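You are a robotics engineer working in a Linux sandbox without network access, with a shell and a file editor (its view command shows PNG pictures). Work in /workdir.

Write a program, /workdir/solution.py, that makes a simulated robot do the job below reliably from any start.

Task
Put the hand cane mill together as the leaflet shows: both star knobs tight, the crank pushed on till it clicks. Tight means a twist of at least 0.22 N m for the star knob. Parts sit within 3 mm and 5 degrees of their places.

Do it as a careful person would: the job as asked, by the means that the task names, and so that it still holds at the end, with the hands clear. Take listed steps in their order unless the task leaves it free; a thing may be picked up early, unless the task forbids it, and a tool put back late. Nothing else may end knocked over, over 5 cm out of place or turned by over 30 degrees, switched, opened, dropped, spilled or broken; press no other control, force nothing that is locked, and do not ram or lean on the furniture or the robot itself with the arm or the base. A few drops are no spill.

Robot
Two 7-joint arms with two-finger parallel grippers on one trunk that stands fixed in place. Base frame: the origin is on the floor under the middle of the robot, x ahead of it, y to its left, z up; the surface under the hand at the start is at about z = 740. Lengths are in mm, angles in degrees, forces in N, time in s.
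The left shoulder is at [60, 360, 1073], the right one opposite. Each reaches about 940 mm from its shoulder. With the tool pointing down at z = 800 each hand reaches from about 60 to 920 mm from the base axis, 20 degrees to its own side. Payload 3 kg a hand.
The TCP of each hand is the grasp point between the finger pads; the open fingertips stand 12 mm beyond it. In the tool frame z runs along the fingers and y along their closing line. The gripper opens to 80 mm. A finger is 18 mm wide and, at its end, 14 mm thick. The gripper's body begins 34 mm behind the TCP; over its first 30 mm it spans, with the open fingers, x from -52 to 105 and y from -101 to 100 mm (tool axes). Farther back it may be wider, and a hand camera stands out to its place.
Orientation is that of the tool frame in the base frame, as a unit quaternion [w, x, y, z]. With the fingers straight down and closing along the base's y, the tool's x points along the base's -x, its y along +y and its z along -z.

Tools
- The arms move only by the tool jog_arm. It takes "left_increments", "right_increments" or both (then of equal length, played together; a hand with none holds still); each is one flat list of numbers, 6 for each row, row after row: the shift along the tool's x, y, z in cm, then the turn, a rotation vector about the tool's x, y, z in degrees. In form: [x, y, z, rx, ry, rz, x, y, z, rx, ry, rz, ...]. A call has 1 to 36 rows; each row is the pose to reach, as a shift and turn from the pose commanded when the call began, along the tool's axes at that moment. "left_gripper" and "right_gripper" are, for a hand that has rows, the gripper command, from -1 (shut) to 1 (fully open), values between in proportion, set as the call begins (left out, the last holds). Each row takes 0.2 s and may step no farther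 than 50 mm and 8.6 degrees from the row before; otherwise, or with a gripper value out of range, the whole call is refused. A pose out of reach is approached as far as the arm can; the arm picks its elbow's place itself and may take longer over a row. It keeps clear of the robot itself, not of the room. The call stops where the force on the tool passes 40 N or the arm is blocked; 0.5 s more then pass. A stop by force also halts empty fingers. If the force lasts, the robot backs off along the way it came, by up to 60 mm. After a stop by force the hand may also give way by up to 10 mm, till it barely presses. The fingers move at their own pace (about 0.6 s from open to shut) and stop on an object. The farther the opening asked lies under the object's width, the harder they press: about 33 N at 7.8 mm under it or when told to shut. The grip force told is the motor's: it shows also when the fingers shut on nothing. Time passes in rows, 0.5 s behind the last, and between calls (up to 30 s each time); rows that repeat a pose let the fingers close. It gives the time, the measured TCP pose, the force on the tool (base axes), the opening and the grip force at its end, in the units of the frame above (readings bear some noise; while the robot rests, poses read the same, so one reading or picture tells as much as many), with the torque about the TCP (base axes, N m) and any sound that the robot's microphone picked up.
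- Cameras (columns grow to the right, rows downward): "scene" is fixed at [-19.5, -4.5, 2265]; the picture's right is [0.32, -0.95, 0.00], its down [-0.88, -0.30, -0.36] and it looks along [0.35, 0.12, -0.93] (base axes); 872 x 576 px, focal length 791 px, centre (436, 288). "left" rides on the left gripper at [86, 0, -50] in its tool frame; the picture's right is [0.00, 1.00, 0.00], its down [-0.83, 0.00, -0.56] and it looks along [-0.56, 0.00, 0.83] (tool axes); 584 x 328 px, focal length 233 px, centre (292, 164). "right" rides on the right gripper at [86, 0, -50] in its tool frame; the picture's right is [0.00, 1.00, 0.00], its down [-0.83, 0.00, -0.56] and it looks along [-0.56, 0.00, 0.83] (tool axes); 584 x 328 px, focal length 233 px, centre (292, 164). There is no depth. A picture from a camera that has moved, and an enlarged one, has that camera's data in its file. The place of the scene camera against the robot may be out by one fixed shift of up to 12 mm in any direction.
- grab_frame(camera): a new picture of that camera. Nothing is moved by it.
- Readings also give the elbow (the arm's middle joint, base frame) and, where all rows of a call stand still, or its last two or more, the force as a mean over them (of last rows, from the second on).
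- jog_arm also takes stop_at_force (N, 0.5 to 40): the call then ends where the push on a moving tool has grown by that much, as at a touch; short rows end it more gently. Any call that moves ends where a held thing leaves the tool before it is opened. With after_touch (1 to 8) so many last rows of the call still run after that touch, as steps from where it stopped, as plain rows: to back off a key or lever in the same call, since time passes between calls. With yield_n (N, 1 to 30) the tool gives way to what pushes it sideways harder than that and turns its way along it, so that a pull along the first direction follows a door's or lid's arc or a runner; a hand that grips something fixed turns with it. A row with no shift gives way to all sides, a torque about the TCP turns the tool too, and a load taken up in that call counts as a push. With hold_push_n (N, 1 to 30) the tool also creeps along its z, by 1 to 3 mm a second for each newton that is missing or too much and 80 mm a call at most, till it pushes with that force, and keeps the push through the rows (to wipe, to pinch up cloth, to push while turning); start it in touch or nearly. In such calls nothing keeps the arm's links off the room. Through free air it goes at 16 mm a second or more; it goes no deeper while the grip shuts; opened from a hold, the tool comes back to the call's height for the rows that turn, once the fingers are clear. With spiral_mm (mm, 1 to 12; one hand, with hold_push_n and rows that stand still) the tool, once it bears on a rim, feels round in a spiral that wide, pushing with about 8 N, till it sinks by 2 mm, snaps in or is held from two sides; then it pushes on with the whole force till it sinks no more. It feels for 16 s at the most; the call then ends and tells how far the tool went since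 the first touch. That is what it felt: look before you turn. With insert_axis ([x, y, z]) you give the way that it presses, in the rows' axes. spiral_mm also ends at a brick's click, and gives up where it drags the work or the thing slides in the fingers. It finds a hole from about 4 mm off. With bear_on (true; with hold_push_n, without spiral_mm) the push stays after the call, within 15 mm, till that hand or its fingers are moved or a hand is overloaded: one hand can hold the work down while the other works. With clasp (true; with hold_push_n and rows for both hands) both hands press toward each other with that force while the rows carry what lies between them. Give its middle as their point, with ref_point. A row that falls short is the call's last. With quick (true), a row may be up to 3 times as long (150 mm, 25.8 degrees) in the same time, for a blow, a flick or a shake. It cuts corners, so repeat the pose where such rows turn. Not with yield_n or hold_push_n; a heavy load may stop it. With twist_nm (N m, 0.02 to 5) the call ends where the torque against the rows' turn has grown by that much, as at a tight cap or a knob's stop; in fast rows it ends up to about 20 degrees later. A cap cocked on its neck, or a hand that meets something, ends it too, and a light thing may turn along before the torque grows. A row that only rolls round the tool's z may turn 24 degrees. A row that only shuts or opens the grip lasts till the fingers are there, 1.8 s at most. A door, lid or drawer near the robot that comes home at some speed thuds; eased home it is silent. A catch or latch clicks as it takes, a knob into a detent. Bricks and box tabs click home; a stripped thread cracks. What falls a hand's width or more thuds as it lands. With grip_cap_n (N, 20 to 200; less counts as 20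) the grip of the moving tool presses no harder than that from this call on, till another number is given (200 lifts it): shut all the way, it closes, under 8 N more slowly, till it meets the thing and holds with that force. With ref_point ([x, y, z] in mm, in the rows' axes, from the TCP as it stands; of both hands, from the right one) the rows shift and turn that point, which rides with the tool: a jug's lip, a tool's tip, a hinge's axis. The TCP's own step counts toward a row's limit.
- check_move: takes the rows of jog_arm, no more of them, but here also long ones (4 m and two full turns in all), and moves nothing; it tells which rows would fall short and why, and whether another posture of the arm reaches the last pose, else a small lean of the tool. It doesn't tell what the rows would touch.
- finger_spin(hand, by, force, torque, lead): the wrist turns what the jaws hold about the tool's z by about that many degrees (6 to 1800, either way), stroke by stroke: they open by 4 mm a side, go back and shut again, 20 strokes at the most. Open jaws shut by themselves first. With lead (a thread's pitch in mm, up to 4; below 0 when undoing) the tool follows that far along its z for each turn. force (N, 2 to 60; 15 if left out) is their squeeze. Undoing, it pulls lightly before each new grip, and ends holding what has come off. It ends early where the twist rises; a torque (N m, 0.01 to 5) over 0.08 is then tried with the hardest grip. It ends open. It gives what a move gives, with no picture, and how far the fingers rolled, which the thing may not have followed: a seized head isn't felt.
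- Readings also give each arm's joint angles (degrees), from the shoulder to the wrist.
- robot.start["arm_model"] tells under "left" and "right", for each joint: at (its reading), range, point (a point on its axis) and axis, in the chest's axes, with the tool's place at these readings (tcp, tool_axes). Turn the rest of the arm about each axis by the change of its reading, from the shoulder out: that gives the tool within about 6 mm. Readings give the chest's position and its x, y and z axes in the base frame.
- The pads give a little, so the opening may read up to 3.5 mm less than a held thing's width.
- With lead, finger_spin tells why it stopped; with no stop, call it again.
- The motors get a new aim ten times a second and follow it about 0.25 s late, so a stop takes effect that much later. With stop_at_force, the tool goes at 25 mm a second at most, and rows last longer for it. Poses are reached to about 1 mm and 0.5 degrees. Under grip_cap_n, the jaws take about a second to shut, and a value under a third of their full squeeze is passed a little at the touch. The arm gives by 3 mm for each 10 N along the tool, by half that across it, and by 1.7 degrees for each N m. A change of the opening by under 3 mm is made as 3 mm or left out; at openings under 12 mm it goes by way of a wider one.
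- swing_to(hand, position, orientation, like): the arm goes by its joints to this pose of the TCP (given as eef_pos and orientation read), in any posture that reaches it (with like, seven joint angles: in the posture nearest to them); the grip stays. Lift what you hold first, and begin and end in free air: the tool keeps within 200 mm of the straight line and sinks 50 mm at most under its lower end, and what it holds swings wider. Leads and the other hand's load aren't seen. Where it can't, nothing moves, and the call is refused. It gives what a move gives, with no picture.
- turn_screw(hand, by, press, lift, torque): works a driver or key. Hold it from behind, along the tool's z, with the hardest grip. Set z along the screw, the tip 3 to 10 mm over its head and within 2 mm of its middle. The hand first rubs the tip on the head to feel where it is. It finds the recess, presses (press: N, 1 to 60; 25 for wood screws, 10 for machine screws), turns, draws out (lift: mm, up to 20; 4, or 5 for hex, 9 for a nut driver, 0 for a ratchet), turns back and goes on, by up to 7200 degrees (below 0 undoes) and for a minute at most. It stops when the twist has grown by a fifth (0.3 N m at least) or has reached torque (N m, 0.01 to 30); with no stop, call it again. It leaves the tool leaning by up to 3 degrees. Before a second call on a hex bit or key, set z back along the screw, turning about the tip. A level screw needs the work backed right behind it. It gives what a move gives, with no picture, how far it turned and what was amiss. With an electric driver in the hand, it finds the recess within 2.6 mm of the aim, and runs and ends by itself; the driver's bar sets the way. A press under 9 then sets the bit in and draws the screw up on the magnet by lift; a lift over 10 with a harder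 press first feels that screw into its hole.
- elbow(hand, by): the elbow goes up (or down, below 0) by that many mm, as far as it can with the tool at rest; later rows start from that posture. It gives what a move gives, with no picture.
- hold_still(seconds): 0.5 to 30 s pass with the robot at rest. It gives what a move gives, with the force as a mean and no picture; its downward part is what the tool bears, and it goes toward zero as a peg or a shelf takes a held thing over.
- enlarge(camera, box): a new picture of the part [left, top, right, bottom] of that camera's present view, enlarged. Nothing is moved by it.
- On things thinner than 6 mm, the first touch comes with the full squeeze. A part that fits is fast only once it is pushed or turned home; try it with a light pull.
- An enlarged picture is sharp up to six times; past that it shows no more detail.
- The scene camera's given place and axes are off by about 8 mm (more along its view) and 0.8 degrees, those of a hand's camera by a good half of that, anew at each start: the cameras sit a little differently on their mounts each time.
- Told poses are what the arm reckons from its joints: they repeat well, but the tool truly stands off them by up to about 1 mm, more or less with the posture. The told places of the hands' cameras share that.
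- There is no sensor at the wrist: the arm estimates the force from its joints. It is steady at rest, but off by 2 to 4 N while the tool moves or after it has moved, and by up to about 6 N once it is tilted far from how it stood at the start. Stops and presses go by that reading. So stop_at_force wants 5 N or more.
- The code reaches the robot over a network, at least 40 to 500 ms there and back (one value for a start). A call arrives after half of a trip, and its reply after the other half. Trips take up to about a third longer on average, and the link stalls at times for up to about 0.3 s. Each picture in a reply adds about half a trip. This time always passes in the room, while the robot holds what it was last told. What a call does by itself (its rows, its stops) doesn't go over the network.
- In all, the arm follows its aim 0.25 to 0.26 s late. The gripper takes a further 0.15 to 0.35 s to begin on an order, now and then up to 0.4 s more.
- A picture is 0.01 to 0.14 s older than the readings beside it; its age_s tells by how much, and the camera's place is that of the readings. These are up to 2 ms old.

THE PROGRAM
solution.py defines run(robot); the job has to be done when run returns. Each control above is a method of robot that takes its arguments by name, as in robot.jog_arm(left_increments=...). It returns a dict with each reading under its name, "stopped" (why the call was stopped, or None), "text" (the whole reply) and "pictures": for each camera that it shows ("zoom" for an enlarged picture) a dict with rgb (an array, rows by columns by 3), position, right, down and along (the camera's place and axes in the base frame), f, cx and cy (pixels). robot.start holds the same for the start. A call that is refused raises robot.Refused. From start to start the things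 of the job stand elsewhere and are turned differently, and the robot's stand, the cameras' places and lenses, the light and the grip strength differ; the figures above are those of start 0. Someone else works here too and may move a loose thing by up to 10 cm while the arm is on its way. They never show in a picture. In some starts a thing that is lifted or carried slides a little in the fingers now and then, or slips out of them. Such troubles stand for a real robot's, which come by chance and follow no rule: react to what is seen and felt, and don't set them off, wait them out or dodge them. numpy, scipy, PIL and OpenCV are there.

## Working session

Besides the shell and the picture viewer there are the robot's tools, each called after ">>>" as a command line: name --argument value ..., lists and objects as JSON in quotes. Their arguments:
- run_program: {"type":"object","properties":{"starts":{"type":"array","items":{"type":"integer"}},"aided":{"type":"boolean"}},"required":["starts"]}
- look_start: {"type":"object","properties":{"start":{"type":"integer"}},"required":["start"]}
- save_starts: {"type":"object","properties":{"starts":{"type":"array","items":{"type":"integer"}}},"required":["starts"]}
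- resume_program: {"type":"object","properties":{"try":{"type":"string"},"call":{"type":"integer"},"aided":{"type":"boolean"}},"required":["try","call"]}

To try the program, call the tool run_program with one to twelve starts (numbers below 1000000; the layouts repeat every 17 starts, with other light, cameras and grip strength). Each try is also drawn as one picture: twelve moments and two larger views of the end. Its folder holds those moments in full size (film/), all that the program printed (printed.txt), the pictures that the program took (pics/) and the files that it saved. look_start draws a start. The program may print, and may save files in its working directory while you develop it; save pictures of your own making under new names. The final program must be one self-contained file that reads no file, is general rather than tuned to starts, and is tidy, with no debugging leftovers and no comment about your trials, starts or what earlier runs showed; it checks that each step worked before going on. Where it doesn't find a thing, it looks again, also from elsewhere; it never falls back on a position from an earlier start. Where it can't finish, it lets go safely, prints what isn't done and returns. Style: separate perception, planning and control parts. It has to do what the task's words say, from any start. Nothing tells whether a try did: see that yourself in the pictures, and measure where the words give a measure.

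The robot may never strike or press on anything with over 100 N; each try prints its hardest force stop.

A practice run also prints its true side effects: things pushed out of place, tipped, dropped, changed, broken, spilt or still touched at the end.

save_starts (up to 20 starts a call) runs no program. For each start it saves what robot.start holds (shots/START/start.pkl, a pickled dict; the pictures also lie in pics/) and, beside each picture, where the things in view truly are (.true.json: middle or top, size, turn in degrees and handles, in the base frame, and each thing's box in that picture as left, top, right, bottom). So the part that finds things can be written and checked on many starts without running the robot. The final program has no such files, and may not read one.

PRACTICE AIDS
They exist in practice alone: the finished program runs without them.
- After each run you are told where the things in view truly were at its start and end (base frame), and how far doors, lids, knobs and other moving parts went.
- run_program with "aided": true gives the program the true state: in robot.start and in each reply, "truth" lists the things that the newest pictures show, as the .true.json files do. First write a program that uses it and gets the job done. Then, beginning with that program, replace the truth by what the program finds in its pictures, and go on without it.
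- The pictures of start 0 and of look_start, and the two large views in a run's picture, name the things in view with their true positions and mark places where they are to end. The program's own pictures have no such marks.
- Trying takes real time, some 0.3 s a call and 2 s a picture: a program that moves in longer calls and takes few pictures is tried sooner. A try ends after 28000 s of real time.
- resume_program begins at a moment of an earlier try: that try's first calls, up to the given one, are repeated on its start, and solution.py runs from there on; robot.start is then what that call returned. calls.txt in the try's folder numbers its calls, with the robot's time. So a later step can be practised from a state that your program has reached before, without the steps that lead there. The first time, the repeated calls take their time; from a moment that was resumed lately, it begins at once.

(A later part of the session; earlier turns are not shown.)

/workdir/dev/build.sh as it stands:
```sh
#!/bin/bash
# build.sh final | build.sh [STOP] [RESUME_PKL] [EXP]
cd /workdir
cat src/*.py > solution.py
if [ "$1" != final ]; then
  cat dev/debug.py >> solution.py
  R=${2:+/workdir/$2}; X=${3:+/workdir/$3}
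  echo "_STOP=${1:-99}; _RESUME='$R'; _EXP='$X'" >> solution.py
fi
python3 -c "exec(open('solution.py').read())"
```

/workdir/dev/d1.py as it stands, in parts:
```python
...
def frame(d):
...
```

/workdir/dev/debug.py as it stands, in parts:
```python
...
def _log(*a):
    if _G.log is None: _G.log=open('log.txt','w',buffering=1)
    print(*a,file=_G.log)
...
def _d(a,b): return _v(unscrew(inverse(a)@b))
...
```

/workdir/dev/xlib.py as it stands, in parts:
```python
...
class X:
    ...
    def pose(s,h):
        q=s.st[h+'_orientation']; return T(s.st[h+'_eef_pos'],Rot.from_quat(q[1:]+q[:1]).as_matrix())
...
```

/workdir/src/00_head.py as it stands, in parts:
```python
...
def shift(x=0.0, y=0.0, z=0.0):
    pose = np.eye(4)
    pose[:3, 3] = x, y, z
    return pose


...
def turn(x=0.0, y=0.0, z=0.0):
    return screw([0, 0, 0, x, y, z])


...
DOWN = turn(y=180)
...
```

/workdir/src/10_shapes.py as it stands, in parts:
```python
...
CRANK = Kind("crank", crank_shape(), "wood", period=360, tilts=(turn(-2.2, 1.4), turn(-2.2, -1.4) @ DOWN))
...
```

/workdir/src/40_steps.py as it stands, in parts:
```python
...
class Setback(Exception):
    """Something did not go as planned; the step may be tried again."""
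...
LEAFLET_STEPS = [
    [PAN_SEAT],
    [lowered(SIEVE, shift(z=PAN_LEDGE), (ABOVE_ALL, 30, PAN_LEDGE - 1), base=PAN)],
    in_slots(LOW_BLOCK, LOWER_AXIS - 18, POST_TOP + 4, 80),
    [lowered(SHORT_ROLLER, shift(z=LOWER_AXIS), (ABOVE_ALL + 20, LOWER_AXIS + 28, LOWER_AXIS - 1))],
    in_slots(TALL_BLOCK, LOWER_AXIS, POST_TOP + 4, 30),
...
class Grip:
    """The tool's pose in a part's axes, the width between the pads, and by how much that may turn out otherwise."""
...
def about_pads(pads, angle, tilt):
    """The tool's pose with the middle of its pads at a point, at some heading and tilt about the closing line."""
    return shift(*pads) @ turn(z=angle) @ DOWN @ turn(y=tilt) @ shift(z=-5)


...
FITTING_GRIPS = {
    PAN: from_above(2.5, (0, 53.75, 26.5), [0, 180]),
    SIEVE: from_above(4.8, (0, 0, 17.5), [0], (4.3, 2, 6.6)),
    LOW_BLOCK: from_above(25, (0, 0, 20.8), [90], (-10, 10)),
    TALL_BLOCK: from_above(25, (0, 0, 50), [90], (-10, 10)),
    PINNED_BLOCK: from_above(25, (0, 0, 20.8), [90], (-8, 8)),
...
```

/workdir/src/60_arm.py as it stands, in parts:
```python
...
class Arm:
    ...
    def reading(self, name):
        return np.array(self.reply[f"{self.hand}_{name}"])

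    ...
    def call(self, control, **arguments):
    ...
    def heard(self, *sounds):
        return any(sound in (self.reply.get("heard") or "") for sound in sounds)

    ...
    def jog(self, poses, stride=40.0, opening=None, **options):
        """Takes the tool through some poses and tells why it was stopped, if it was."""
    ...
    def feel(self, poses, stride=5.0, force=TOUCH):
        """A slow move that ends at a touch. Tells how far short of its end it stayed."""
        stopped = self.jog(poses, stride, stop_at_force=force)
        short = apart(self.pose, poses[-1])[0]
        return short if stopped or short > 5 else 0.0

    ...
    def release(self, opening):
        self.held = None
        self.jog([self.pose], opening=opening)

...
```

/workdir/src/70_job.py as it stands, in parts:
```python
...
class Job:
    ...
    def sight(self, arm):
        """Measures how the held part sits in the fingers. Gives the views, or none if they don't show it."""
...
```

```bash
cd /workdir && for s in 31245 3 12; do echo "=== $s"; awk '/STEP . crank/{f=1} f' runs/055_start$s/log.txt | grep "EXP\|TRACE\|SETBACK\|held crank\|limit" | grep -v "SETBACK next" | cut -c1-330; done
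```

```text
=== 31245
held crank 0.55 [-0.7 -0.0 -0.6 0.3 -0.1 0.2]  <37>
held crank 0.52 [-0.2 0.0 -0.1 0.2 0.2 0.1]  <38>
EXP 9.5 slide left
TRACE 0.1/3 1.2/3 1.2/5 1.2/7 1.3/9 1.2/11 1.5/13 2.7/13 2.8/13 4.1/12 11.3/-0 w 21.7 dz 0.5 grip 37.3
held crank 0.08 [-0.0 -0.0 -0.0 0.0 0.0 0.0]  <39>
held crank 0.17 [-0.2 0.0 -0.3 -0.0 0.3 0.0]  <40>
  290 525s l jog_a n16 {'stop_at_force': 8.0} [565.5 -97.7 778.5] F [-1 -1 4] M [0.21 0.12 -0.17] w 0.0 q [43 50 4 88 -27 51 -59] ## {'stopped': 'stopped in row 13 (left hand): the force on the tool passed its limit at 40 N (the readings are from after the stop)', 'stops so far': '1, the hardest at 40 N'}
!! SETBACK the crank slipped out of the fingers
held crank 0.59 [-0.8 -0.0 -0.9 0.6 0.2 0.0]  <43>
held crank 0.61 [-0.2 0.0 -0.0 0.2 0.1 0.1]  <44>
EXP 5.0 slide left
TRACE 1.0/2 1.0/4 1.0/5 1.0/8 1.0/10 1.0/10 1.1/12 1.0/14 1.5/15 1.9/17 2.4/16 3.3/16 4.1/17 5.4/17 6.4/17 7.7/17 8.2/17 9.7/16 w 23.2 dz 1.9 grip 37.9
held crank 0.04 [-0.0 -0.0 -0.0 0.0 0.1 -0.0]  <45>
held crank 0.31 [-3.0 0.0 -1.8 -0.0 4.0 0.2]  <46>
held crank 0.60 [-2.4 -0.0 -0.5 -0.0 0.7 -0.4]  <49>
held crank 0.56 [-0.0 -0.0 -0.0 -0.0 -0.1 -0.0]  <50>
EXP 7.3 slide left
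TRACE 0.1/2 0.1/3 0.1/5 0.2/6 0.2/8 0.3/10 0.4/12 0.7/13 1.4/13 2.9/13 3.2/13 3.8/14 4.3/14 5.0/14 14.0/-0 w 21.7 dz 1.2 grip 37.6
held crank 0.09 [-0.0 -0.0 -0.1 -0.0 -0.0 0.0]  <51>
held crank 0.20 [-0.2 0.0 -0.3 -0.1 -0.2 0.0]  <52>
!! SETBACK the crank slipped out of the fingers
held crank 0.56 [-0.6 0.0 -0.6 0.4 0.4 -0.1]  <55>
held crank 0.56 [-0.1 -0.0 -0.0 0.1 0.4 0.1]  <56>
EXP 9.5 snap left
TRACE 0.2/2 0.4/5 0.5/6 0.8/8 0.9/8 3.5/3 4.2/4 6.0/4 6.1/4 6.5/5 6.5/8 6.5/10 6.8/12 6.8/15 6.8/17 6.9/19 7.0/19 7.8/19 9.1/20 9.4/20 9.5/23 9.6/25 9.6/27 9.7/29 9.7/29 9.7/31 w 21.7 dz 3.1 grip 38.1
held crank 0.01 [0.0 0.0 -0.0 -0.0 0.0 -0.0]  <57>
!! SETBACK the crank slipped out of the fingers
held crank 0.56 [-0.6 -0.1 -0.8 0.2 0.3 -0.1]  <60>
held crank 0.56 [-0.1 0.0 -0.1 0.0 0.3 0.0]  <61>
EXP 7.3 snap left
TRACE 1.1/1 2.0/3 2.9/3 3.4/4 5.0/4 5.4/4 5.7/4 5.8/7 5.8/9 5.9/11 5.9/13 5.9/15 5.9/14 6.4/17 6.4/18 6.9/20 7.7/21 8.0/22 8.5/23 8.8/25 9.0/27 9.0/27 9.0/29 9.1/32 9.1/34 w 23.2 dz 1.9 grip 37.8
held crank 0.43 [-4.1 -0.1 4.8 0.3 0.2 0.9]  <62>
held crank 0.22 [-1.4 0.1 -4.5 -0.0 0.8 -0.3]  <63>
!! SETBACK the crank slipped out of the fingers
held crank 0.59 [-0.5 0.0 -0.6 0.4 0.2 -0.2]  <68>
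held crank 0.57 [-0.1 0.0 -0.0 0.1 0.1 -0.0]  <69>
EXP 5.0 snap left
TRACE 1.0/2 1.0/1 2.4/1 3.0/2 3.8/4 4.2/5 4.9/6 4.9/7 4.9/9 4.9/11 4.9/13 4.9/15 5.0/17 5.1/19 5.8/20 6.0/21 6.5/23(snap) w 23.6 dz 1.1 grip 37.6
!! SETBACK the left hand did not arrive: out of reach
=== 3
held crank 0.49 [-0.4 -0.0 -0.2 0.3 0.4 0.1]  <37>
held crank 0.51 [-0.1 0.0 -0.0 0.0 0.3 0.1]  <38>
EXP 9.5 slide right
TRACE 1.1/3 1.6/4 1.8/5 1.9/8 1.8/10 1.8/12 1.9/14 1.9/14 3.4/13 9.7/2 w 21.4 dz 0.2 grip 40.1
held crank 0.05 [-0.2 0.0 -0.2 -0.1 -0.3 0.0]  <39>
held crank 0.04 [-0.1 0.0 -0.2 -0.0 -0.0 0.0]  <40>
!! SETBACK the crank slipped out of the fingers
held crank 0.45 [-0.4 -0.0 -0.2 0.1 0.4 0.2]  <43>
held crank 0.48 [-0.1 -0.0 0.1 0.1 0.4 0.2]  <44>
EXP 5.0 slide right
TRACE 1.4/2 2.0/5 2.0/5 2.0/7 2.0/10 2.0/11 2.1/14 2.1/17 9.6/1 w 21.8 dz -0.5 grip 39.9
held crank 0.05 [-0.2 0.0 -0.2 0.0 -0.2 0.0]  <45>
held crank 0.05 [-0.2 0.0 -0.2 0.0 -0.1 0.0]  <46>
held crank 0.49 [-0.3 -0.1 -0.2 -0.0 0.5 0.2]  <49>
held crank 0.47 [-0.1 -0.0 0.1 0.3 0.9 0.1]  <50>
EXP 7.3 slide right
TRACE 0.8/1 1.8/4 1.8/5 1.9/7 1.9/10 1.9/12 2.0/14 2.0/16 2.0/19 2.0/19 2.4/20 3.9/20 4.6/20 13.6/3 w 21.8 dz -0.1 grip 40.3
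held crank 0.01 [0.1 -0.0 0.1 0.1 -0.0 -0.0]  <51>
held crank 0.01 [0.2 -0.0 0.2 0.2 0.1 -0.1]  <52>
held crank 0.48 [-0.5 -0.0 -0.5 0.0 0.2 0.1]  <55>
held crank 0.49 [-0.1 0.0 -0.0 -0.0 0.3 0.1]  <56>
EXP 9.5 snap right
  476 775s r jog_a n3  [585.6 150.2 871.3] F [1 3 -1] M [0.05 0.09 0.13] w 11.3 q [41 41 2 93 23 36 114] ## {'stopped': 'stopped in row 2 (right hand): the force on the tool passed its limit at 49 N (the readings are from after the stop)', 'stops so far': '1, the hardest at 49 N'}
TRACE 0.0/4 0.0/6 0.1/8 0.1/12 0.1/14 0.2/16 0.2/18 0.7/21 0.7/21 1.5/21 2.0/22 2.2/23 3.9/22 4.3/23 5.1/24 5.6/25 7.5/25 9.5/18 10.4/21 11.6/21 12.5/21 12.6/21 13.6/22 13.7/24 16.3/-3 w 11.3 dz 0.9 grip 40.1
held crank 0.01 [-0.0 -0.0 -0.1 -0.1 -0.0 0.1]  <57>
!! SETBACK the crank slipped out of the fingers
!! SETBACK the crank slipped out of the fingers
held crank 0.66 [-1.7 -0.0 0.2 0.3 0.7 -0.3]  <62>
held crank 0.44 [-0.2 0.0 -0.1 0.4 0.5 -0.3]  <65>
held crank 0.54 [-1.2 -0.0 0.6 0.1 1.1 0.5]  <66>
EXP 7.3 snap left
TRACE 0.8/3 2.1/2 2.6/3 4.3/1 4.6/2 4.6/2 4.7/5 4.7/7 4.7/9 4.7/9 4.8/11 4.9/14 4.9/15 5.1/17 5.7/18 6.7/18 6.9/18 7.6/20(snap) w 23.4 dz 1.5 grip 40.1
held crank 0.34 [0.1 0.0 -0.0 0.7 0.1 -0.4]  <67>
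TRACE 0.5/-18 0.5/-14 0.5/-12 0.5/-7 0.5/-5 0.6/-0 0.4/3 2.4/2 4.0/2 4.5/4 4.6/6 4.6/10 4.6/12 4.7/16 4.8/18 14.7/-0(pop) w 21.8 dz -0.3 grip 40.2
held crank 0.03 [-0.0 -0.0 0.1 0.1 -0.1 -0.1]  <68>
held crank 0.03 [-0.1 -0.0 -0.2 -0.0 -0.1 0.0]  <69>
held crank 0.50 [-0.4 -0.0 -0.3 0.1 0.5 0.1]  <72>
held crank 0.52 [-0.1 -0.0 0.0 -0.0 0.4 0.1]  <73>
EXP 5.0 snap left
TRACE 1.1/2 2.2/0 3.3/2 3.3/2 4.3/4 5.5/5 5.6/7 5.6/9 5.7/11 5.8/13 5.8/13 5.7/15 5.7/18 5.8/19 5.8/21 6.4/22 6.5/23 7.5/24(snap) w 23.4 dz 0.7 grip 40.4
!! SETBACK the left hand did not arrive: out of reach
=== 12
held crank 0.59 [-0.5 -0.0 -0.5 0.1 0.2 0.2]  <35>
held crank 0.56 [-0.1 0.0 -0.1 0.1 0.3 0.1]  <36>
EXP 9.5 slide right
TRACE 0.1/2 1.2/3 1.5/4 1.5/7 1.5/8 1.6/11 1.4/14 1.4/13 1.5/17 2.9/17 2.9/18 3.1/20 3.2/21 12.4/2 w 21.8 dz -0.6 grip 33.8
held crank 0.02 [-0.0 0.0 -0.1 -0.1 -0.1 0.1]  <37>
held crank 0.02 [-0.0 0.0 -0.1 -0.1 -0.1 0.0]  <38>
held crank 0.51 [-0.5 -0.0 -0.4 0.3 0.4 0.2]  <41>
held crank 0.49 [-0.1 0.0 -0.0 0.1 0.3 0.1]  <42>
EXP 5.0 slide right
TRACE 1.1/-0 1.6/2 1.6/4 1.6/7 1.6/7 1.6/10 1.6/13 1.7/14 2.2/14 3.4/14 11.2/2 w 22.1 dz -0.9 grip 34.2
held crank 0.04 [0.1 -0.1 0.1 0.1 0.1 -0.0]  <43>
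held crank 0.04 [0.0 -0.0 0.0 -0.0 -0.0 0.0]  <44>
held crank 0.62 [-0.1 0.1 0.3 -0.2 0.6 -0.0]  <48>
held crank 0.55 [-0.2 -0.1 -0.0 0.4 0.5 -0.0]  <51>
held crank 0.55 [-0.1 0.0 -0.0 0.0 0.3 0.1]  <52>
EXP 7.3 slide left
TRACE 1.1/2 1.2/4 1.3/7 1.3/8 1.4/11 1.5/14 1.5/14 1.5/16 2.0/18 2.6/17 2.9/19 2.9/20 3.1/21 13.4/5 w 21.8 dz -0.9 grip 33.1
held crank 0.03 [-0.1 -0.1 -0.0 0.1 0.0 0.2]  <53>
held crank 0.02 [0.0 -0.0 0.0 -0.0 -0.0 -0.0]  <54>
held crank 0.59 [-0.3 -0.0 -0.4 0.1 0.4 -0.0]  <57>
held crank 0.59 [-0.1 -0.0 -0.1 -0.0 0.4 0.0]  <58>
EXP 9.5 snap left
TRACE 0.2/0 1.8/1 2.6/1 4.3/1 5.0/2 5.4/3 5.4/5 5.5/7 5.4/8 5.4/9 5.5/12 5.5/13 5.5/14 5.6/16 5.6/19 5.7/20 7.3/22(snap) w 23.3 dz 1.1 grip 34.1
held crank 0.52 [-0.3 -0.1 -0.1 0.3 0.7 0.4]  <59>
TRACE -0.3/-17 -0.2/-15 -0.2/-12 -0.2/-8 -0.2/-6 -0.1/-3 0.7/-0 2.1/-0 3.6/3 3.9/5 4.0/9 4.0/12 4.1/15 4.3/18 13.5/-1(pop) w 23.3 dz -0.8 grip 34.3
held crank 0.51 [-0.2 0.0 0.1 0.2 0.1 0.2]  <60>
held crank 0.63 [-0.1 0.1 0.1 0.2 -0.2 0.0]  <61>
held crank 0.56 [-0.7 -0.1 -0.7 0.1 0.5 0.3]  <64>
held crank 0.55 [-0.1 -0.0 -0.1 0.0 0.5 0.1]  <65>
EXP 7.3 snap left
TRACE 1.0/1 2.0/3 2.0/3 3.1/3 4.7/2 5.2/4 5.3/5 5.4/7 5.4/8 5.5/11 5.5/12 5.5/14 5.6/17 5.6/17 5.6/20 5.7/22 6.8/21(snap) w 23.5 dz 0.4 grip 33.6
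held crank 0.52 [-0.1 0.0 -0.2 0.1 0.4 -0.2]  <66>
TRACE -0.1/-17 -0.1/-14 -0.1/-13 0.0/-10 0.0/-6 0.0/-3 0.4/2 1.7/2 3.5/2 3.9/4 3.9/8 3.9/11 4.0/15 4.0/18 13.3/0(pop) w 23.5 dz -1.4 grip 34.2
held crank 0.53 [-0.0 0.0 0.0 0.1 -0.0 -0.0]  <67>
held crank 0.49 [-0.1 0.0 0.1 0.1 -0.1 -0.0]  <68>
held crank 0.57 [-0.3 -0.0 -0.5 0.0 0.2 -0.0]  <71>
held crank 0.57 [-0.1 0.0 -0.0 0.0 0.3 0.0]  <72>
EXP 5.0 snap left
TRACE 1.2/2 2.2/1 3.0/1 3.0/1 4.4/2 5.5/2 6.2/3 6.2/5 6.2/6 6.3/9 6.4/11 6.4/12 6.4/13 6.5/17 6.6/19 6.6/19 6.6/22 7.5/22(snap) w 23.6 dz 1.1 grip 34.2
!! SETBACK the left hand did not arrive: out of reach
```

```bash
cd /workdir && cat > dev/x8.py <<'EOF'
_todo=[('bar',37),('bar',46),('hub',5.0)]
def _hub(z,y=None): return shift(0, -7.5+(9.5-z)*0.384 if y is None else y, z) @ turn(x=21) @ turn(z=-90) @ DOWN
def _setgrip(what,v):
    if what=='hub': FITTING_GRIPS[CRANK][:]=[Grip(side @ _hub(v), 24) for side in (turn(), DOWN)]
    else: FITTING_GRIPS[CRANK][:]=[Grip(about_pads((v,-20,2),0,28),7), Grip(DOWN@about_pads((-v,-20,2),180,28),7)]
_setgrip(*_todo[0])
def _steps(arm,ax,n,step,fmax,until=None):
    p0=arm.pose.copy(); out=[]
    for k in range(n):
        st=arm.jog([shift(*step*ax)@arm.pose]*3)
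        f=arm.reading('force'); d=(arm.pose-p0)[:3,3]
        out.append(f"{d@ax:.1f}/{-f@ax:.0f}"+(f"/w{arm.opening}" if k%4==3 else '')+(f"({arm.reply.get('heard')})" if arm.reply.get('heard') else ''))
        if st or abs(f@ax)>fmax or (until and arm.heard(until)): break
    _log('TRACE',' '.join(out),'w',arm.opening,_d(p0,arm.pose),'M',arm.reading('moment'),'grip',arm.reading('grasp_force'))
def _push(self,arm):
    what,v=_todo.pop(0); home=self.transfer.leave.pose; ax=home[:3,1]; start=arm.pose
    _log('EXP',what,v,arm.hand)
    if _todo: _setgrip(*_todo[0])
    arm.feel([shift(*6*ax)@arm.pose],2)
    _steps(arm,ax,32,1.0,36,'snap')
    if _todo:
        if arm.heard('snap'): _steps(arm,-ax,40,1.5,36,'pop')
        arm.jog([shift(*-12*ax)@arm.pose],5)
        self.sight(arm)
        raise Setback('next')
    if not arm.heard('snap'): raise SystemExit('stop')
    arm.jog([shift(*-9*ax)@arm.pose]); arm.release(34); arm.call('hold_still',seconds=5)
    for z,down in ((9.5,0),(9.5,3),(7.3,0),(5,0),(5,3),(2,0)):
        out=[]
        for stride in (1.5,5,17):
            goal=self.scene.frame.pose@self.transfer.seat.pose@_hub(z,-16)
            arm.jog([goal],opening=34); arm.jog([goal]); arm.jog([arm.pose],opening=0); arm.call('hold_still',seconds=1)
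            arm.jog([shift(*2*ax)@arm.pose]*2); p=arm.pose; w=arm.opening
            far=shift(*14*ax)@shift(z=-down)@p
            st=arm.jog([far,far,p,p],stride); d=(arm.pose-p)[:3,3]
            out.append(f"v{stride}: slid {d@ax:.1f} dz {d[2]:.1f} F {-arm.reading('force')@ax:.0f} w {w}>{arm.opening} {st[-50:]}")
            arm.jog([arm.pose],opening=34)
        _log('PULSE',z,down,' | '.join(out))
Job.push_on=_push
del LEAFLET_STEPS[10]; del LEAFLET_STEPS[7:10]; del LEAFLET_STEPS[3]; del LEAFLET_STEPS[0:2]
EOF
bash dev/build.sh 99 "" dev/x8.py
```

```text
(no output)
```

>>> run_program --starts '[31245,3,12]' --aided true

```text
start 31245: the program ran to its end; ended at 1214 s after 672 calls; force stops 0; side effects: none; picture: runs/056_start31245/film.png
truly, at the start (base frame, mm): juice pan middle [466.0, 344.0, 752.0], turned 78.0 degrees; pulp sieve middle [484.0, 510.0, 750.0], turned -76.0 degrees; low bearing block middle [681.0, 25.0, 749.0], turned -70.0 degrees; tall bearing block middle [822.0, -72.0, 764.0], turned 76.0 degrees; pinned bearing block middle [435.0, 164.0, 755.0], turned 168.0 degrees; rubber buffer middle [456.0, -301.0, 748.0], turned 136.0 degrees; low bearing block middle [708.0, -80.0, 749.0], turned 96.0 degrees; tall bearing block middle [598.0, -22.0, 764.0], turned 126.0 degrees; pinned bearing block middle [721.0, -176.0, 755.0], turned -91.0 degrees; rubber buffer middle [653.0, -272.0, 748.0], turned 159.0 degrees; short roller middle [613.0, 475.0, 776.0], turned 15.0 degrees; long roller middle [697.0, 485.0, 776.0], turned 15.0 degrees; bridge plate middle [715.0, 196.0, 759.0], turned -66.0 degrees; gear cover middle [704.0, 684.0, 811.0], turned 67.0 degrees; star knob middle [595.0, -359.0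, 754.0], turned 80.0 degrees; star knob middle [393.0, -5.0, 754.0], turned -143.0 degrees
truly, at the end (base frame, mm): juice pan middle [466.0, 344.0, 752.0], turned 78.0 degrees; pulp sieve middle [484.0, 510.0, 750.0], turned -76.0 degrees; tall bearing block middle [549.0, 227.0, 836.0], turned -87.0 degrees; pinned bearing block middle [549.0, 227.0, 876.0], turned 93.0 degrees; rubber buffer middle [456.0, -301.0, 748.0], turned 136.0 degrees; tall bearing block middle [554.0, 110.0, 836.0], turned 93.0 degrees; pinned bearing block middle [555.0, 110.0, 876.0], turned -87.0 degrees; rubber buffer middle [653.0, -272.0, 748.0], turned 159.0 degrees; short roller middle [613.0, 475.0, 776.0], turned 15.0 degrees; long roller middle [551.0, 166.0, 861.0], turned -177.0 degrees; bridge plate middle [715.0, 196.0, 759.0], turned -66.0 degrees; gear cover middle [704.0, 684.0, 811.0], turned 67.0 degrees; star knob middle [595.0, -359.0, 754.0], turned 80.0 degrees; star knob middle [393.0, -5.0, 754.0], turned -143.0 degrees; crank middle [558.0, 42.0, 817.0], turned -178.0 degrees
The mill is put together.
filled 8 cpu 90 wall 1443 rss 262

start 3: the program ran to its end; ended at 908 s after 579 calls; force stops 0; side effects: none; picture: runs/056_start3/film.png
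truly, at the start (base frame, mm): juice pan middle [408.0, 289.0, 752.0], turned 3.0 degrees; pulp sieve middle [606.0, 702.0, 750.0], turned -82.0 degrees; low bearing block middle [453.0, -258.0, 749.0], turned 125.0 degrees; tall bearing block middle [732.0, -252.0, 764.0], turned 23.0 degrees; pinned bearing block middle [561.0, 38.0, 755.0], turned -115.0 degrees; rubber buffer middle [581.0, -163.0, 748.0], turned 174.0 degrees; low bearing block middle [351.0, 24.0, 749.0], turned -108.0 degrees; tall bearing block middle [520.0, -68.0, 764.0], turned -108.0 degrees; pinned bearing block middle [458.0, 160.0, 755.0], turned 131.0 degrees; rubber buffer middle [802.0, 2.0, 748.0], turned -73.0 degrees; short roller middle [611.0, 478.0, 776.0], turned -28.0 degrees; long roller middle [679.0, 428.0, 776.0], turned -28.0 degrees; bridge plate middle [703.0, 83.0, 759.0], turned -75.0 degrees; gear cover middle [833.0, 609.0, 811.0], turned 28.0 degrees; star knob middle [622.0, 98.0, 754.0], turned -5.0 degrees; star knob middle [424.0, -144.0, 754.0], turned 83.0 degrees
truly, at the end (base frame, mm): juice pan middle [408.0, 289.0, 752.0], turned 3.0 degrees; pulp sieve middle [606.0, 702.0, 750.0], turned -82.0 degrees; tall bearing block middle [585.0, 176.0, 836.0], turned -90.0 degrees; pinned bearing block middle [586.0, 292.0, 876.0], turned -90.0 degrees; rubber buffer middle [581.0, -163.0, 748.0], turned 174.0 degrees; pinned bearing block middle [585.0, 175.0, 876.0], turned -90.0 degrees; rubber buffer middle [802.0, 2.0, 748.0], turned -73.0 degrees; short roller middle [610.0, 478.0, 776.0], turned -28.0 degrees; long roller middle [586.0, 233.0, 861.0], turned 180.0 degrees; bridge plate middle [703.0, 83.0, 759.0], turned -75.0 degrees; gear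 cover middle [833.0, 609.0, 811.0], turned 28.0 degrees; star knob middle [606.0, 95.0, 754.0], turned -137.0 degrees; star knob middle [424.0, -144.0, 754.0], turned 83.0 degrees; crank middle [585.0, 108.0, 817.0], turned 178.0 degrees
The mill is put together.
filled 8 cpu 63 wall 1086 rss 210

start 12: the program ran to its end; ended at 939 s after 553 calls; force stops 0; side effects: none; picture: runs/056_start12/film.png
truly, at the start (base frame, mm): juice pan middle [501.0, 329.0, 752.0], turned -150.0 degrees; pulp sieve middle [585.0, 648.0, 750.0], turned -110.0 degrees; low bearing block middle [807.0, -242.0, 749.0], turned -158.0 degrees; tall bearing block middle [402.0, 71.0, 764.0], turned 46.0 degrees; pinned bearing block middle [716.0, -170.0, 755.0], turned -172.0 degrees; rubber buffer middle [553.0, -379.0, 748.0], turned 32.0 degrees; low bearing block middle [522.0, -199.0, 749.0], turned -28.0 degrees; tall bearing block middle [499.0, -127.0, 764.0], turned -150.0 degrees; pinned bearing block middle [452.0, -20.0, 755.0], turned -88.0 degrees; rubber buffer middle [551.0, -314.0, 748.0], turned 133.0 degrees; short roller middle [634.0, 430.0, 776.0], turned -4.0 degrees; long roller middle [716.0, 410.0, 776.0], turned -4.0 degrees; bridge plate middle [706.0, 29.0, 759.0], turned -115.0 degrees; gear cover middle [790.0, 351.0, 811.0], turned -2.0 degrees; star knob middle [425.0, -281.0, 754.0], turned -104.0 degrees; star knob middle [416.0, -90.0, 754.0], turned 121.0 degrees
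truly, at the end (base frame, mm): juice pan middle [501.0, 329.0, 752.0], turned -150.0 degrees; pulp sieve middle [585.0, 648.0, 750.0], turned -110.0 degrees; low bearing block middle [552.0, 171.0, 803.0], turned 91.0 degrees; tall bearing block middle [551.0, 171.0, 836.0], turned 91.0 degrees; pinned bearing block middle [554.0, 54.0, 876.0], turned 91.0 degrees; rubber buffer middle [553.0, -379.0, 748.0], turned 32.0 degrees; low bearing block middle [555.0, 54.0, 803.0], turned 92.0 degrees; tall bearing block middle [554.0, 54.0, 836.0], turned -89.0 degrees; pinned bearing block middle [551.0, 171.0, 876.0], turned 91.0 degrees; rubber buffer middle [551.0, -314.0, 748.0], turned 133.0 degrees; short roller middle [633.0, 430.0, 776.0], turned -4.0 degrees; long roller middle [552.0, 112.0, 861.0], turned -179.0 degrees; bridge plate middle [706.0, 29.0, 759.0], turned -115.0 degrees; gear cover middle [790.0, 351.0, 811.0], turned -2.0 degrees; star knob middle [425.0, -281.0, 754.0], turned -104.0 degrees; star knob middle [416.0, -90.0, 754.0], turned 121.0 degrees
The mill is put together.
filled 8 cpu 48 wall 1129 rss 207
```

```bash
cd /workdir && for s in 31245 3 12; do echo "=== $s"; awk '/STEP . crank/{f=1} f' runs/056_start$s/log.txt | grep "EXP\|TRACE\|SETBACK\|held crank\|limit\|PULSE\|PLAN" | grep -v "SETBACK next" | cut -c1-400; done
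```

```text
=== 31245
PLAN crank right seat from [567 -92] to [555 89 860] cost 6+0 w 7 lean 29
held crank 0.51 [-2.3 -0.2 -1.2 -0.0 -0.2 0.5]  <50>
held crank 0.54 [0.1 -0.0 -0.0 -0.0 0.1 0.1]  <51>
EXP bar 37 right
TRACE 0.7/2 1.7/2 2.2/3 2.9/4/w7.8 3.6/5 3.8/6 4.0/9 4.0/11/w7.8 4.0/11 4.1/13 4.3/15 4.5/17/w7.8 5.1/20(snap) w 7.8 [-1.6 5.1 -1.9 0.3 0.0 0.2] M [ 0.06 -0.06 -0.14] grip 37.9
TRACE 0.1/-16 0.1/-12 0.2/-9 0.1/-7/w7.8 0.3/-3 0.5/-1 0.9/1 3.0/1/w7.8 4.4/1 4.5/6 4.6/8 4.9/13/w7.8 4.9/16 13.5/-1(pop) w 7.8 [1.7 -13.5 1.5 0.0 -0.3 0.0] M [ 0.15  0.14 -0.17] grip 37.8
held crank 0.53 [0.0 -0.0 -0.0 -0.1 0.1 0.1]  <52>
held crank 0.49 [-0.0 -0.2 0.0 -0.0 -0.0 0.1]  <53>
PLAN crank right seat from [566 -90] to [555 89 860] cost 6+0 w 7 lean 29
held crank 0.66 [-0.3 -0.2 0.1 -0.2 -0.1 0.1]  <56>
held crank 0.69 [-0.1 -0.0 -0.0 -0.1 0.0 0.1]  <57>
EXP bar 46 right
TRACE 0.8/1 1.5/3 2.3/2 3.1/3/w7.8 4.0/4 4.1/6 4.2/8 4.2/8/w7.8 4.3/10 4.4/12 4.6/14 5.0/15/w7.8 5.3/16 5.7/19(snap) w 7.8 [-1.6 5.7 -0.4 0.6 0.2 0.0] M [0.31 0.04 0.2 ] grip 37.8
TRACE 0.2/-16 0.2/-12 0.3/-9 0.5/-6/w7.8 0.6/-4 0.4/-1 2.2/2 3.8/1/w7.8 4.6/2 5.0/4 5.1/7 5.4/12/w7.8 5.4/14 5.6/16 14.6/0(pop) w 7.8 [1.7 -14.5 0.2 -0.5 -0.1 0.1] M [ 0.21 -0.18 -0.05] grip 38.5
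held crank 0.71 [-0.0 0.0 0.0 -0.1 0.0 0.1]  <58>
held crank 0.50 [0.0 -0.2 0.1 -0.1 -0.1 0.0]  <59>
PLAN crank left seat from [566 -90] to [555 89 860] cost 4+0 w 24 lean 19
held crank 0.60 [-0.7 -0.0 -0.7 0.5 0.5 0.1] truth-est [1.1 -0.6 -0.4] tilt 91 <62>
held crank 0.60 [-0.2 0.0 -0.0 0.1 0.3 0.1] truth-est [1.1 -1.0 0.3] tilt 91 <63>
EXP hub 5.0 left
TRACE 1.3/-1 1.8/1 2.8/1 3.3/2/w23.6 4.6/2 5.1/2 5.5/3 5.6/6/w23.6 5.6/8 5.6/10 5.7/12 5.7/14/w23.6 5.8/16 6.0/18 6.4/18 6.9/19/w23.6 6.9/20 7.8/20(snap) w 23.6 [7.6 -1.0 1.7 -0.3 -0.5 -0.1] M [ 0.02 -0.18  0.14] grip 37.8
PULSE 9.5 0 v1.5: slid 3.7 dz 1.0 F -3 w 23.6>23.2  | v5: slid 2.4 dz 0.9 F -3 w 23.2>23.2  | v17: slid 2.1 dz 0.9 F -2 w 23.2>23.2 
PULSE 9.5 3 v1.5: slid 2.0 dz 0.1 F -2 w 23.6>23.2  | v5: slid 2.2 dz 0.7 F -4 w 23.6>23.2  | v17: slid 1.7 dz 0.2 F -3 w 23.2>23.2 
PULSE 7.3 0 v1.5: slid 3.3 dz 0.8 F -3 w 23.6>23.6  | v5: slid 2.6 dz 0.2 F -3 w 23.6>23.6  | v17: slid 3.0 dz 1.4 F -0 w 23.6>23.6 
PULSE 5 0 v1.5: slid 3.0 dz 0.7 F -1 w 23.6>23.6  | v5: slid 3.5 dz 0.8 F -3 w 23.6>23.6  | v17: slid 2.8 dz 0.8 F -2 w 23.6>23.6 
PULSE 5 3 v1.5: slid 1.8 dz 0.0 F -1 w 23.6>23.6  | v5: slid 1.9 dz -0.1 F -1 w 23.6>23.6  | v17: slid 2.0 dz 0.1 F -1 w 23.6>23.6 
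PULSE 2 0 v1.5: slid 3.4 dz 1.0 F -2 w 23.6>23.6  | v5: slid 2.5 dz 1.3 F -2 w 23.6>23.6  | v17: slid 1.8 dz 0.7 F -2 w 23.6>23.6 
=== 3
PLAN crank right MOVE from [646 -129] to [328 49 752] cost 2+2 w 7 lean 3
held crank 0.59 [-2.6 0.1 1.5 0.1 1.0 -0.4]  <37>
PLAN crank left seat from [329 51] to [585 155 860] cost 6+0 w 7 lean 29
held crank 0.46 [0.6 0.1 0.5 0.1 -0.1 -0.1] truth-est [0.1 -0.6 0.6] tilt 90 <40>
held crank 0.52 [0.1 -0.0 0.1 -0.0 0.0 0.0] truth-est [0.4 0.0 0.1] tilt 90 <41>
EXP bar 37 left
TRACE 1.0/-1 1.9/-1 2.9/0 3.6/1/w7.8 4.4/2 4.4/4 4.5/6 4.5/6/w7.8 4.5/9 4.6/10 4.6/12 5.0/13/w7.8 5.6/15(snap) w 7.8 [0.7 5.6 -1.0 0.3 -0.1 0.3] M [-0.26 -0.26  0.12] grip 40.2
TRACE -0.0/-12 -0.0/-10 0.1/-6 0.1/-4/w7.8 0.1/1 0.2/4 1.8/4 4.2/2/w7.8 4.3/3 4.3/7 4.3/10 4.4/14/w7.8 4.4/16 4.4/18 15.0/3(pop) w 7.8 [-0.6 -15.0 0.9 -0.2 0.1 -0.2] M [-0.41 -0.06  0.03] grip 39.8
held crank 0.53 [0.1 0.0 0.0 -0.1 0.1 0.1] truth-est [0.1 -0.4 -0.1] tilt 90 <42>
held crank 0.52 [-0.1 -0.1 0.0 -0.0 -0.2 0.1] truth-est [0.7 0.1 0.1] tilt 87 <43>
PLAN crank left seat from [330 51] to [585 155 860] cost 6+0 w 7 lean 29
held crank 0.55 [-1.6 0.0 -1.1 -0.0 -1.2 0.3] truth-est [0.2 0.1 -0.6] tilt 90 <46>
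held crank 0.55 [0.0 -0.1 -0.1 -0.0 0.2 0.0] truth-est [0.1 -0.4 0.0] tilt 90 <47>
EXP bar 46 left
TRACE 1.1/-2 1.8/1 2.7/-0 3.2/1/w7.8 3.9/2 4.0/4 4.0/6 4.0/6/w7.8 4.1/8 4.2/10 4.6/13 5.0/13/w7.8 5.6/14(snap) w 7.8 [0.8 5.6 -0.1 0.4 0.0 -0.0] M [-0.45 -0.09  0.09] grip 39.6
TRACE 0.3/-12 0.5/-8 0.5/-5 0.4/-3/w7.8 0.4/1 0.5/4 2.6/4 3.8/4/w7.8 5.1/3 5.2/7 5.2/9 5.2/11/w7.8 5.3/15 5.3/18 15.6/1(pop) w 7.8 [-0.6 -15.6 0.1 -0.4 0.1 -0.2] M [-0.3  -0.11 -0.07] grip 39.5
held crank 0.55 [0.0 -0.0 -0.1 -0.1 0.2 0.1] truth-est [0.3 0.4 0.0] tilt 90 <48>
held crank 0.54 [0.1 -0.0 -0.1 -0.0 0.3 -0.0] truth-est [0.2 -0.6 -0.6] tilt 88 <49>
PLAN crank left seat from [327 48] to [585 155 860] cost 4+0 w 24 lean 19
held crank 0.52 [-0.3 -0.0 -0.3 0.2 0.3 -0.1] truth-est [0.8 -1.3 -0.1] tilt 91 <52>
held crank 0.52 [-0.1 -0.0 0.0 -0.0 0.3 0.0] truth-est [0.2 -0.7 0.4] tilt 90 <53>
EXP hub 5.0 left
TRACE 1.0/-0 1.9/-0 2.8/0 3.6/1/w23.8 4.1/1 5.3/3 5.3/3 5.4/6/w23.8 5.6/8 5.7/10 5.7/10 5.8/12/w23.8 6.1/14 6.1/16 6.0/17 6.2/19/w23.8 6.4/20 7.4/21(snap) w 23.8 [7.3 -1.3 1.6 -0.3 -0.6 0.3] M [-0.33 -0.01 -0.11] grip 40.3
PULSE 9.5 0 v1.5: slid 2.8 dz 0.7 F -5 w 23.0>21.8  | v5: slid 2.2 dz 0.5 F -2 w 23.4>23.0  | v17: slid 2.3 dz 0.6 F -4 w 23.4>23.4 
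PULSE 9.5 3 v1.5: slid 1.3 dz -0.1 F -0 w 23.4>23.4  | v5: slid 3.0 dz -0.4 F -3 w 23.4>23.4  | v17: slid 1.5 dz 0.2 F -2 w 23.4>23.4 
PULSE 7.3 0 v1.5: slid 3.7 dz 0.8 F -4 w 23.8>23.4  | v5: slid 2.2 dz 0.4 F -2 w 23.8>23.4  | v17: slid 2.6 dz 0.7 F -4 w 23.8>23.4 
PULSE 5 0 v1.5: slid 2.8 dz 0.4 F -2 w 23.8>23.8  | v5: slid 2.8 dz 0.5 F -3 w 23.8>23.8  | v17: slid 1.9 dz 0.2 F 1 w 23.8>23.8 
PULSE 5 3 v1.5: slid 1.9 dz 0.1 F -1 w 23.8>23.8  | v5: slid 3.1 dz -0.1 F -2 w 23.8>23.8  | v17: slid 2.5 dz 0.2 F -2 w 23.8>23.8 
PULSE 2 0 v1.5: slid 3.3 dz 1.0 F -3 w 23.8>23.8  | v5: slid 3.0 dz 0.6 F -1 w 23.4>23.8  | v17: slid 2.7 dz 0.4 F -3 w 23.4>23.8 
=== 12
PLAN crank right seat from [669 -273] to [555 34 861] cost 6+0 w 7 lean 29
held crank 0.47 [-1.7 -0.2 -1.0 -0.0 -0.2 0.3]  <35>
held crank 0.48 [0.1 -0.1 0.0 -0.1 0.1 0.2]  <36>
EXP bar 37 right
TRACE 1.3/-1 1.6/-0 2.8/1 3.3/1/w7.7 3.7/2 4.2/5 4.2/5 4.3/9/w7.7 4.4/10 4.5/12 4.5/13 5.0/15/w7.7 5.4/16 5.7/19(snap) w 7.7 [-1.3 5.6 -1.4 0.4 0.3 0.2] M [-0.38  0.33  0.2 ] grip 34.0
TRACE 0.0/-17 0.1/-13 0.2/-8 0.2/-7/w7.7 0.2/-4 0.3/-1 1.3/4 3.0/4/w7.7 3.9/6 4.8/8 4.9/11 4.9/14/w7.7 4.9/17 5.0/20 14.0/1(pop) w 7.7 [1.6 -13.9 1.3 -0.4 -0.3 -0.1] M [-0.34  0.09  0.08] grip 33.4
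held crank 0.52 [-0.0 0.0 -0.1 -0.1 0.2 0.2]  <37>
held crank 0.48 [-0.0 -0.1 -0.1 -0.0 0.1 0.0]  <38>
PLAN crank right seat from [666 -272] to [555 34 861] cost 6+0 w 7 lean 29
held crank 0.54 [-1.9 -0.3 -0.9 -0.1 1.1 0.3]  <41>
held crank 0.54 [0.0 -0.2 -0.1 -0.1 0.0 0.1]  <42>
EXP bar 46 right
TRACE 0.6/-1 1.1/-0 1.7/0 2.7/0/w7.7 3.8/1 4.1/3 4.3/6 4.3/6/w7.7 4.3/8 4.5/11 4.6/12 4.9/14/w7.7 5.3/15 5.8/16(snap) w 7.8 [-1.5 5.8 -1.0 0.5 0.3 -0.1] M [-0.32  0.01  0.4 ] grip 34.2
TRACE 0.1/-13 0.2/-9 0.3/-6 0.6/-3/w7.7 0.7/-1 0.9/3 1.4/4 3.8/3/w7.7 5.0/4 5.2/7 5.3/10 5.2/13/w7.7 5.3/16 5.3/19 15.2/2(pop) w 7.7 [0.8 -15.2 1.4 -0.4 -0.1 0.1] M [-0.25 -0.04  0.09] grip 34.1
held crank 0.61 [0.1 0.0 0.1 -0.2 0.2 0.2]  <43>
held crank 0.49 [0.0 -0.0 0.0 -0.0 -0.0 -0.0]  <44>
PLAN crank right seat from [664 -271] to [555 34 861] cost 6+4 w 24 lean 19
held crank 0.47 [-0.6 -0.0 -0.5 0.4 0.5 0.2]  <47>
held crank 0.45 [-0.2 0.0 -0.1 0.1 0.3 0.1]  <48>
EXP hub 5.0 right
TRACE 1.4/-1 1.2/-1 2.7/1 2.8/1/w23.5 4.3/2 5.1/2 5.2/5 5.3/8/w23.5 5.3/8 5.3/11 5.6/14 5.6/14/w23.5 5.7/17 5.8/18 5.6/20 5.8/21/w23.4 6.8/22(snap) w 23.4 [6.6 0.9 1.6 -0.0 -0.7 0.3] M [-0.34  0.14 -0.1 ] grip 33.8
PULSE 9.5 0 v1.5: slid 2.9 dz -0.1 F -3 w 23.5>23.5  | v5: slid 2.2 dz -0.1 F -4 w 23.5>23.4  | v17: slid 2.1 dz -0.1 F -4 w 23.4>23.4 
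PULSE 9.5 3 v1.5: slid 1.0 dz -0.4 F -2 w 23.4>23.4  | v5: slid 1.0 dz -1.1 F -2 w 23.5>23.6  | v17: slid 1.8 dz -0.2 F -4 w 23.4>23.4 
PULSE 7.3 0 v1.5: slid 2.0 dz 0.0 F -2 w 23.6>23.6  | v5: slid 2.1 dz -0.3 F -2 w 23.8>23.6  | v17: slid 3.2 dz -0.3 F -4 w 23.6>23.6 
PULSE 5 0 v1.5: slid 2.7 dz -0.6 F -5 w 23.8>23.6  | v5: slid 0.5 dz -0.1 F -3 w 23.8>23.6  | v17: slid 2.5 dz -0.1 F -2 w 23.8>23.6 
PULSE 5 3 v1.5: slid 2.6 dz -1.0 F -3 w 23.8>23.6  | v5: slid 1.8 dz -0.3 F -3 w 23.6>23.6  | v17: slid 2.1 dz -0.8 F -3 w 23.6>23.6 
PULSE 2 0 v1.5: slid 1.7 dz 0.0 F -3 w 23.8>23.6  | v5: slid 1.8 dz -0.1 F -4 w 23.6>23.6  | v17: slid 2.8 dz -0.1 F -3 w 23.8>23.8 
```

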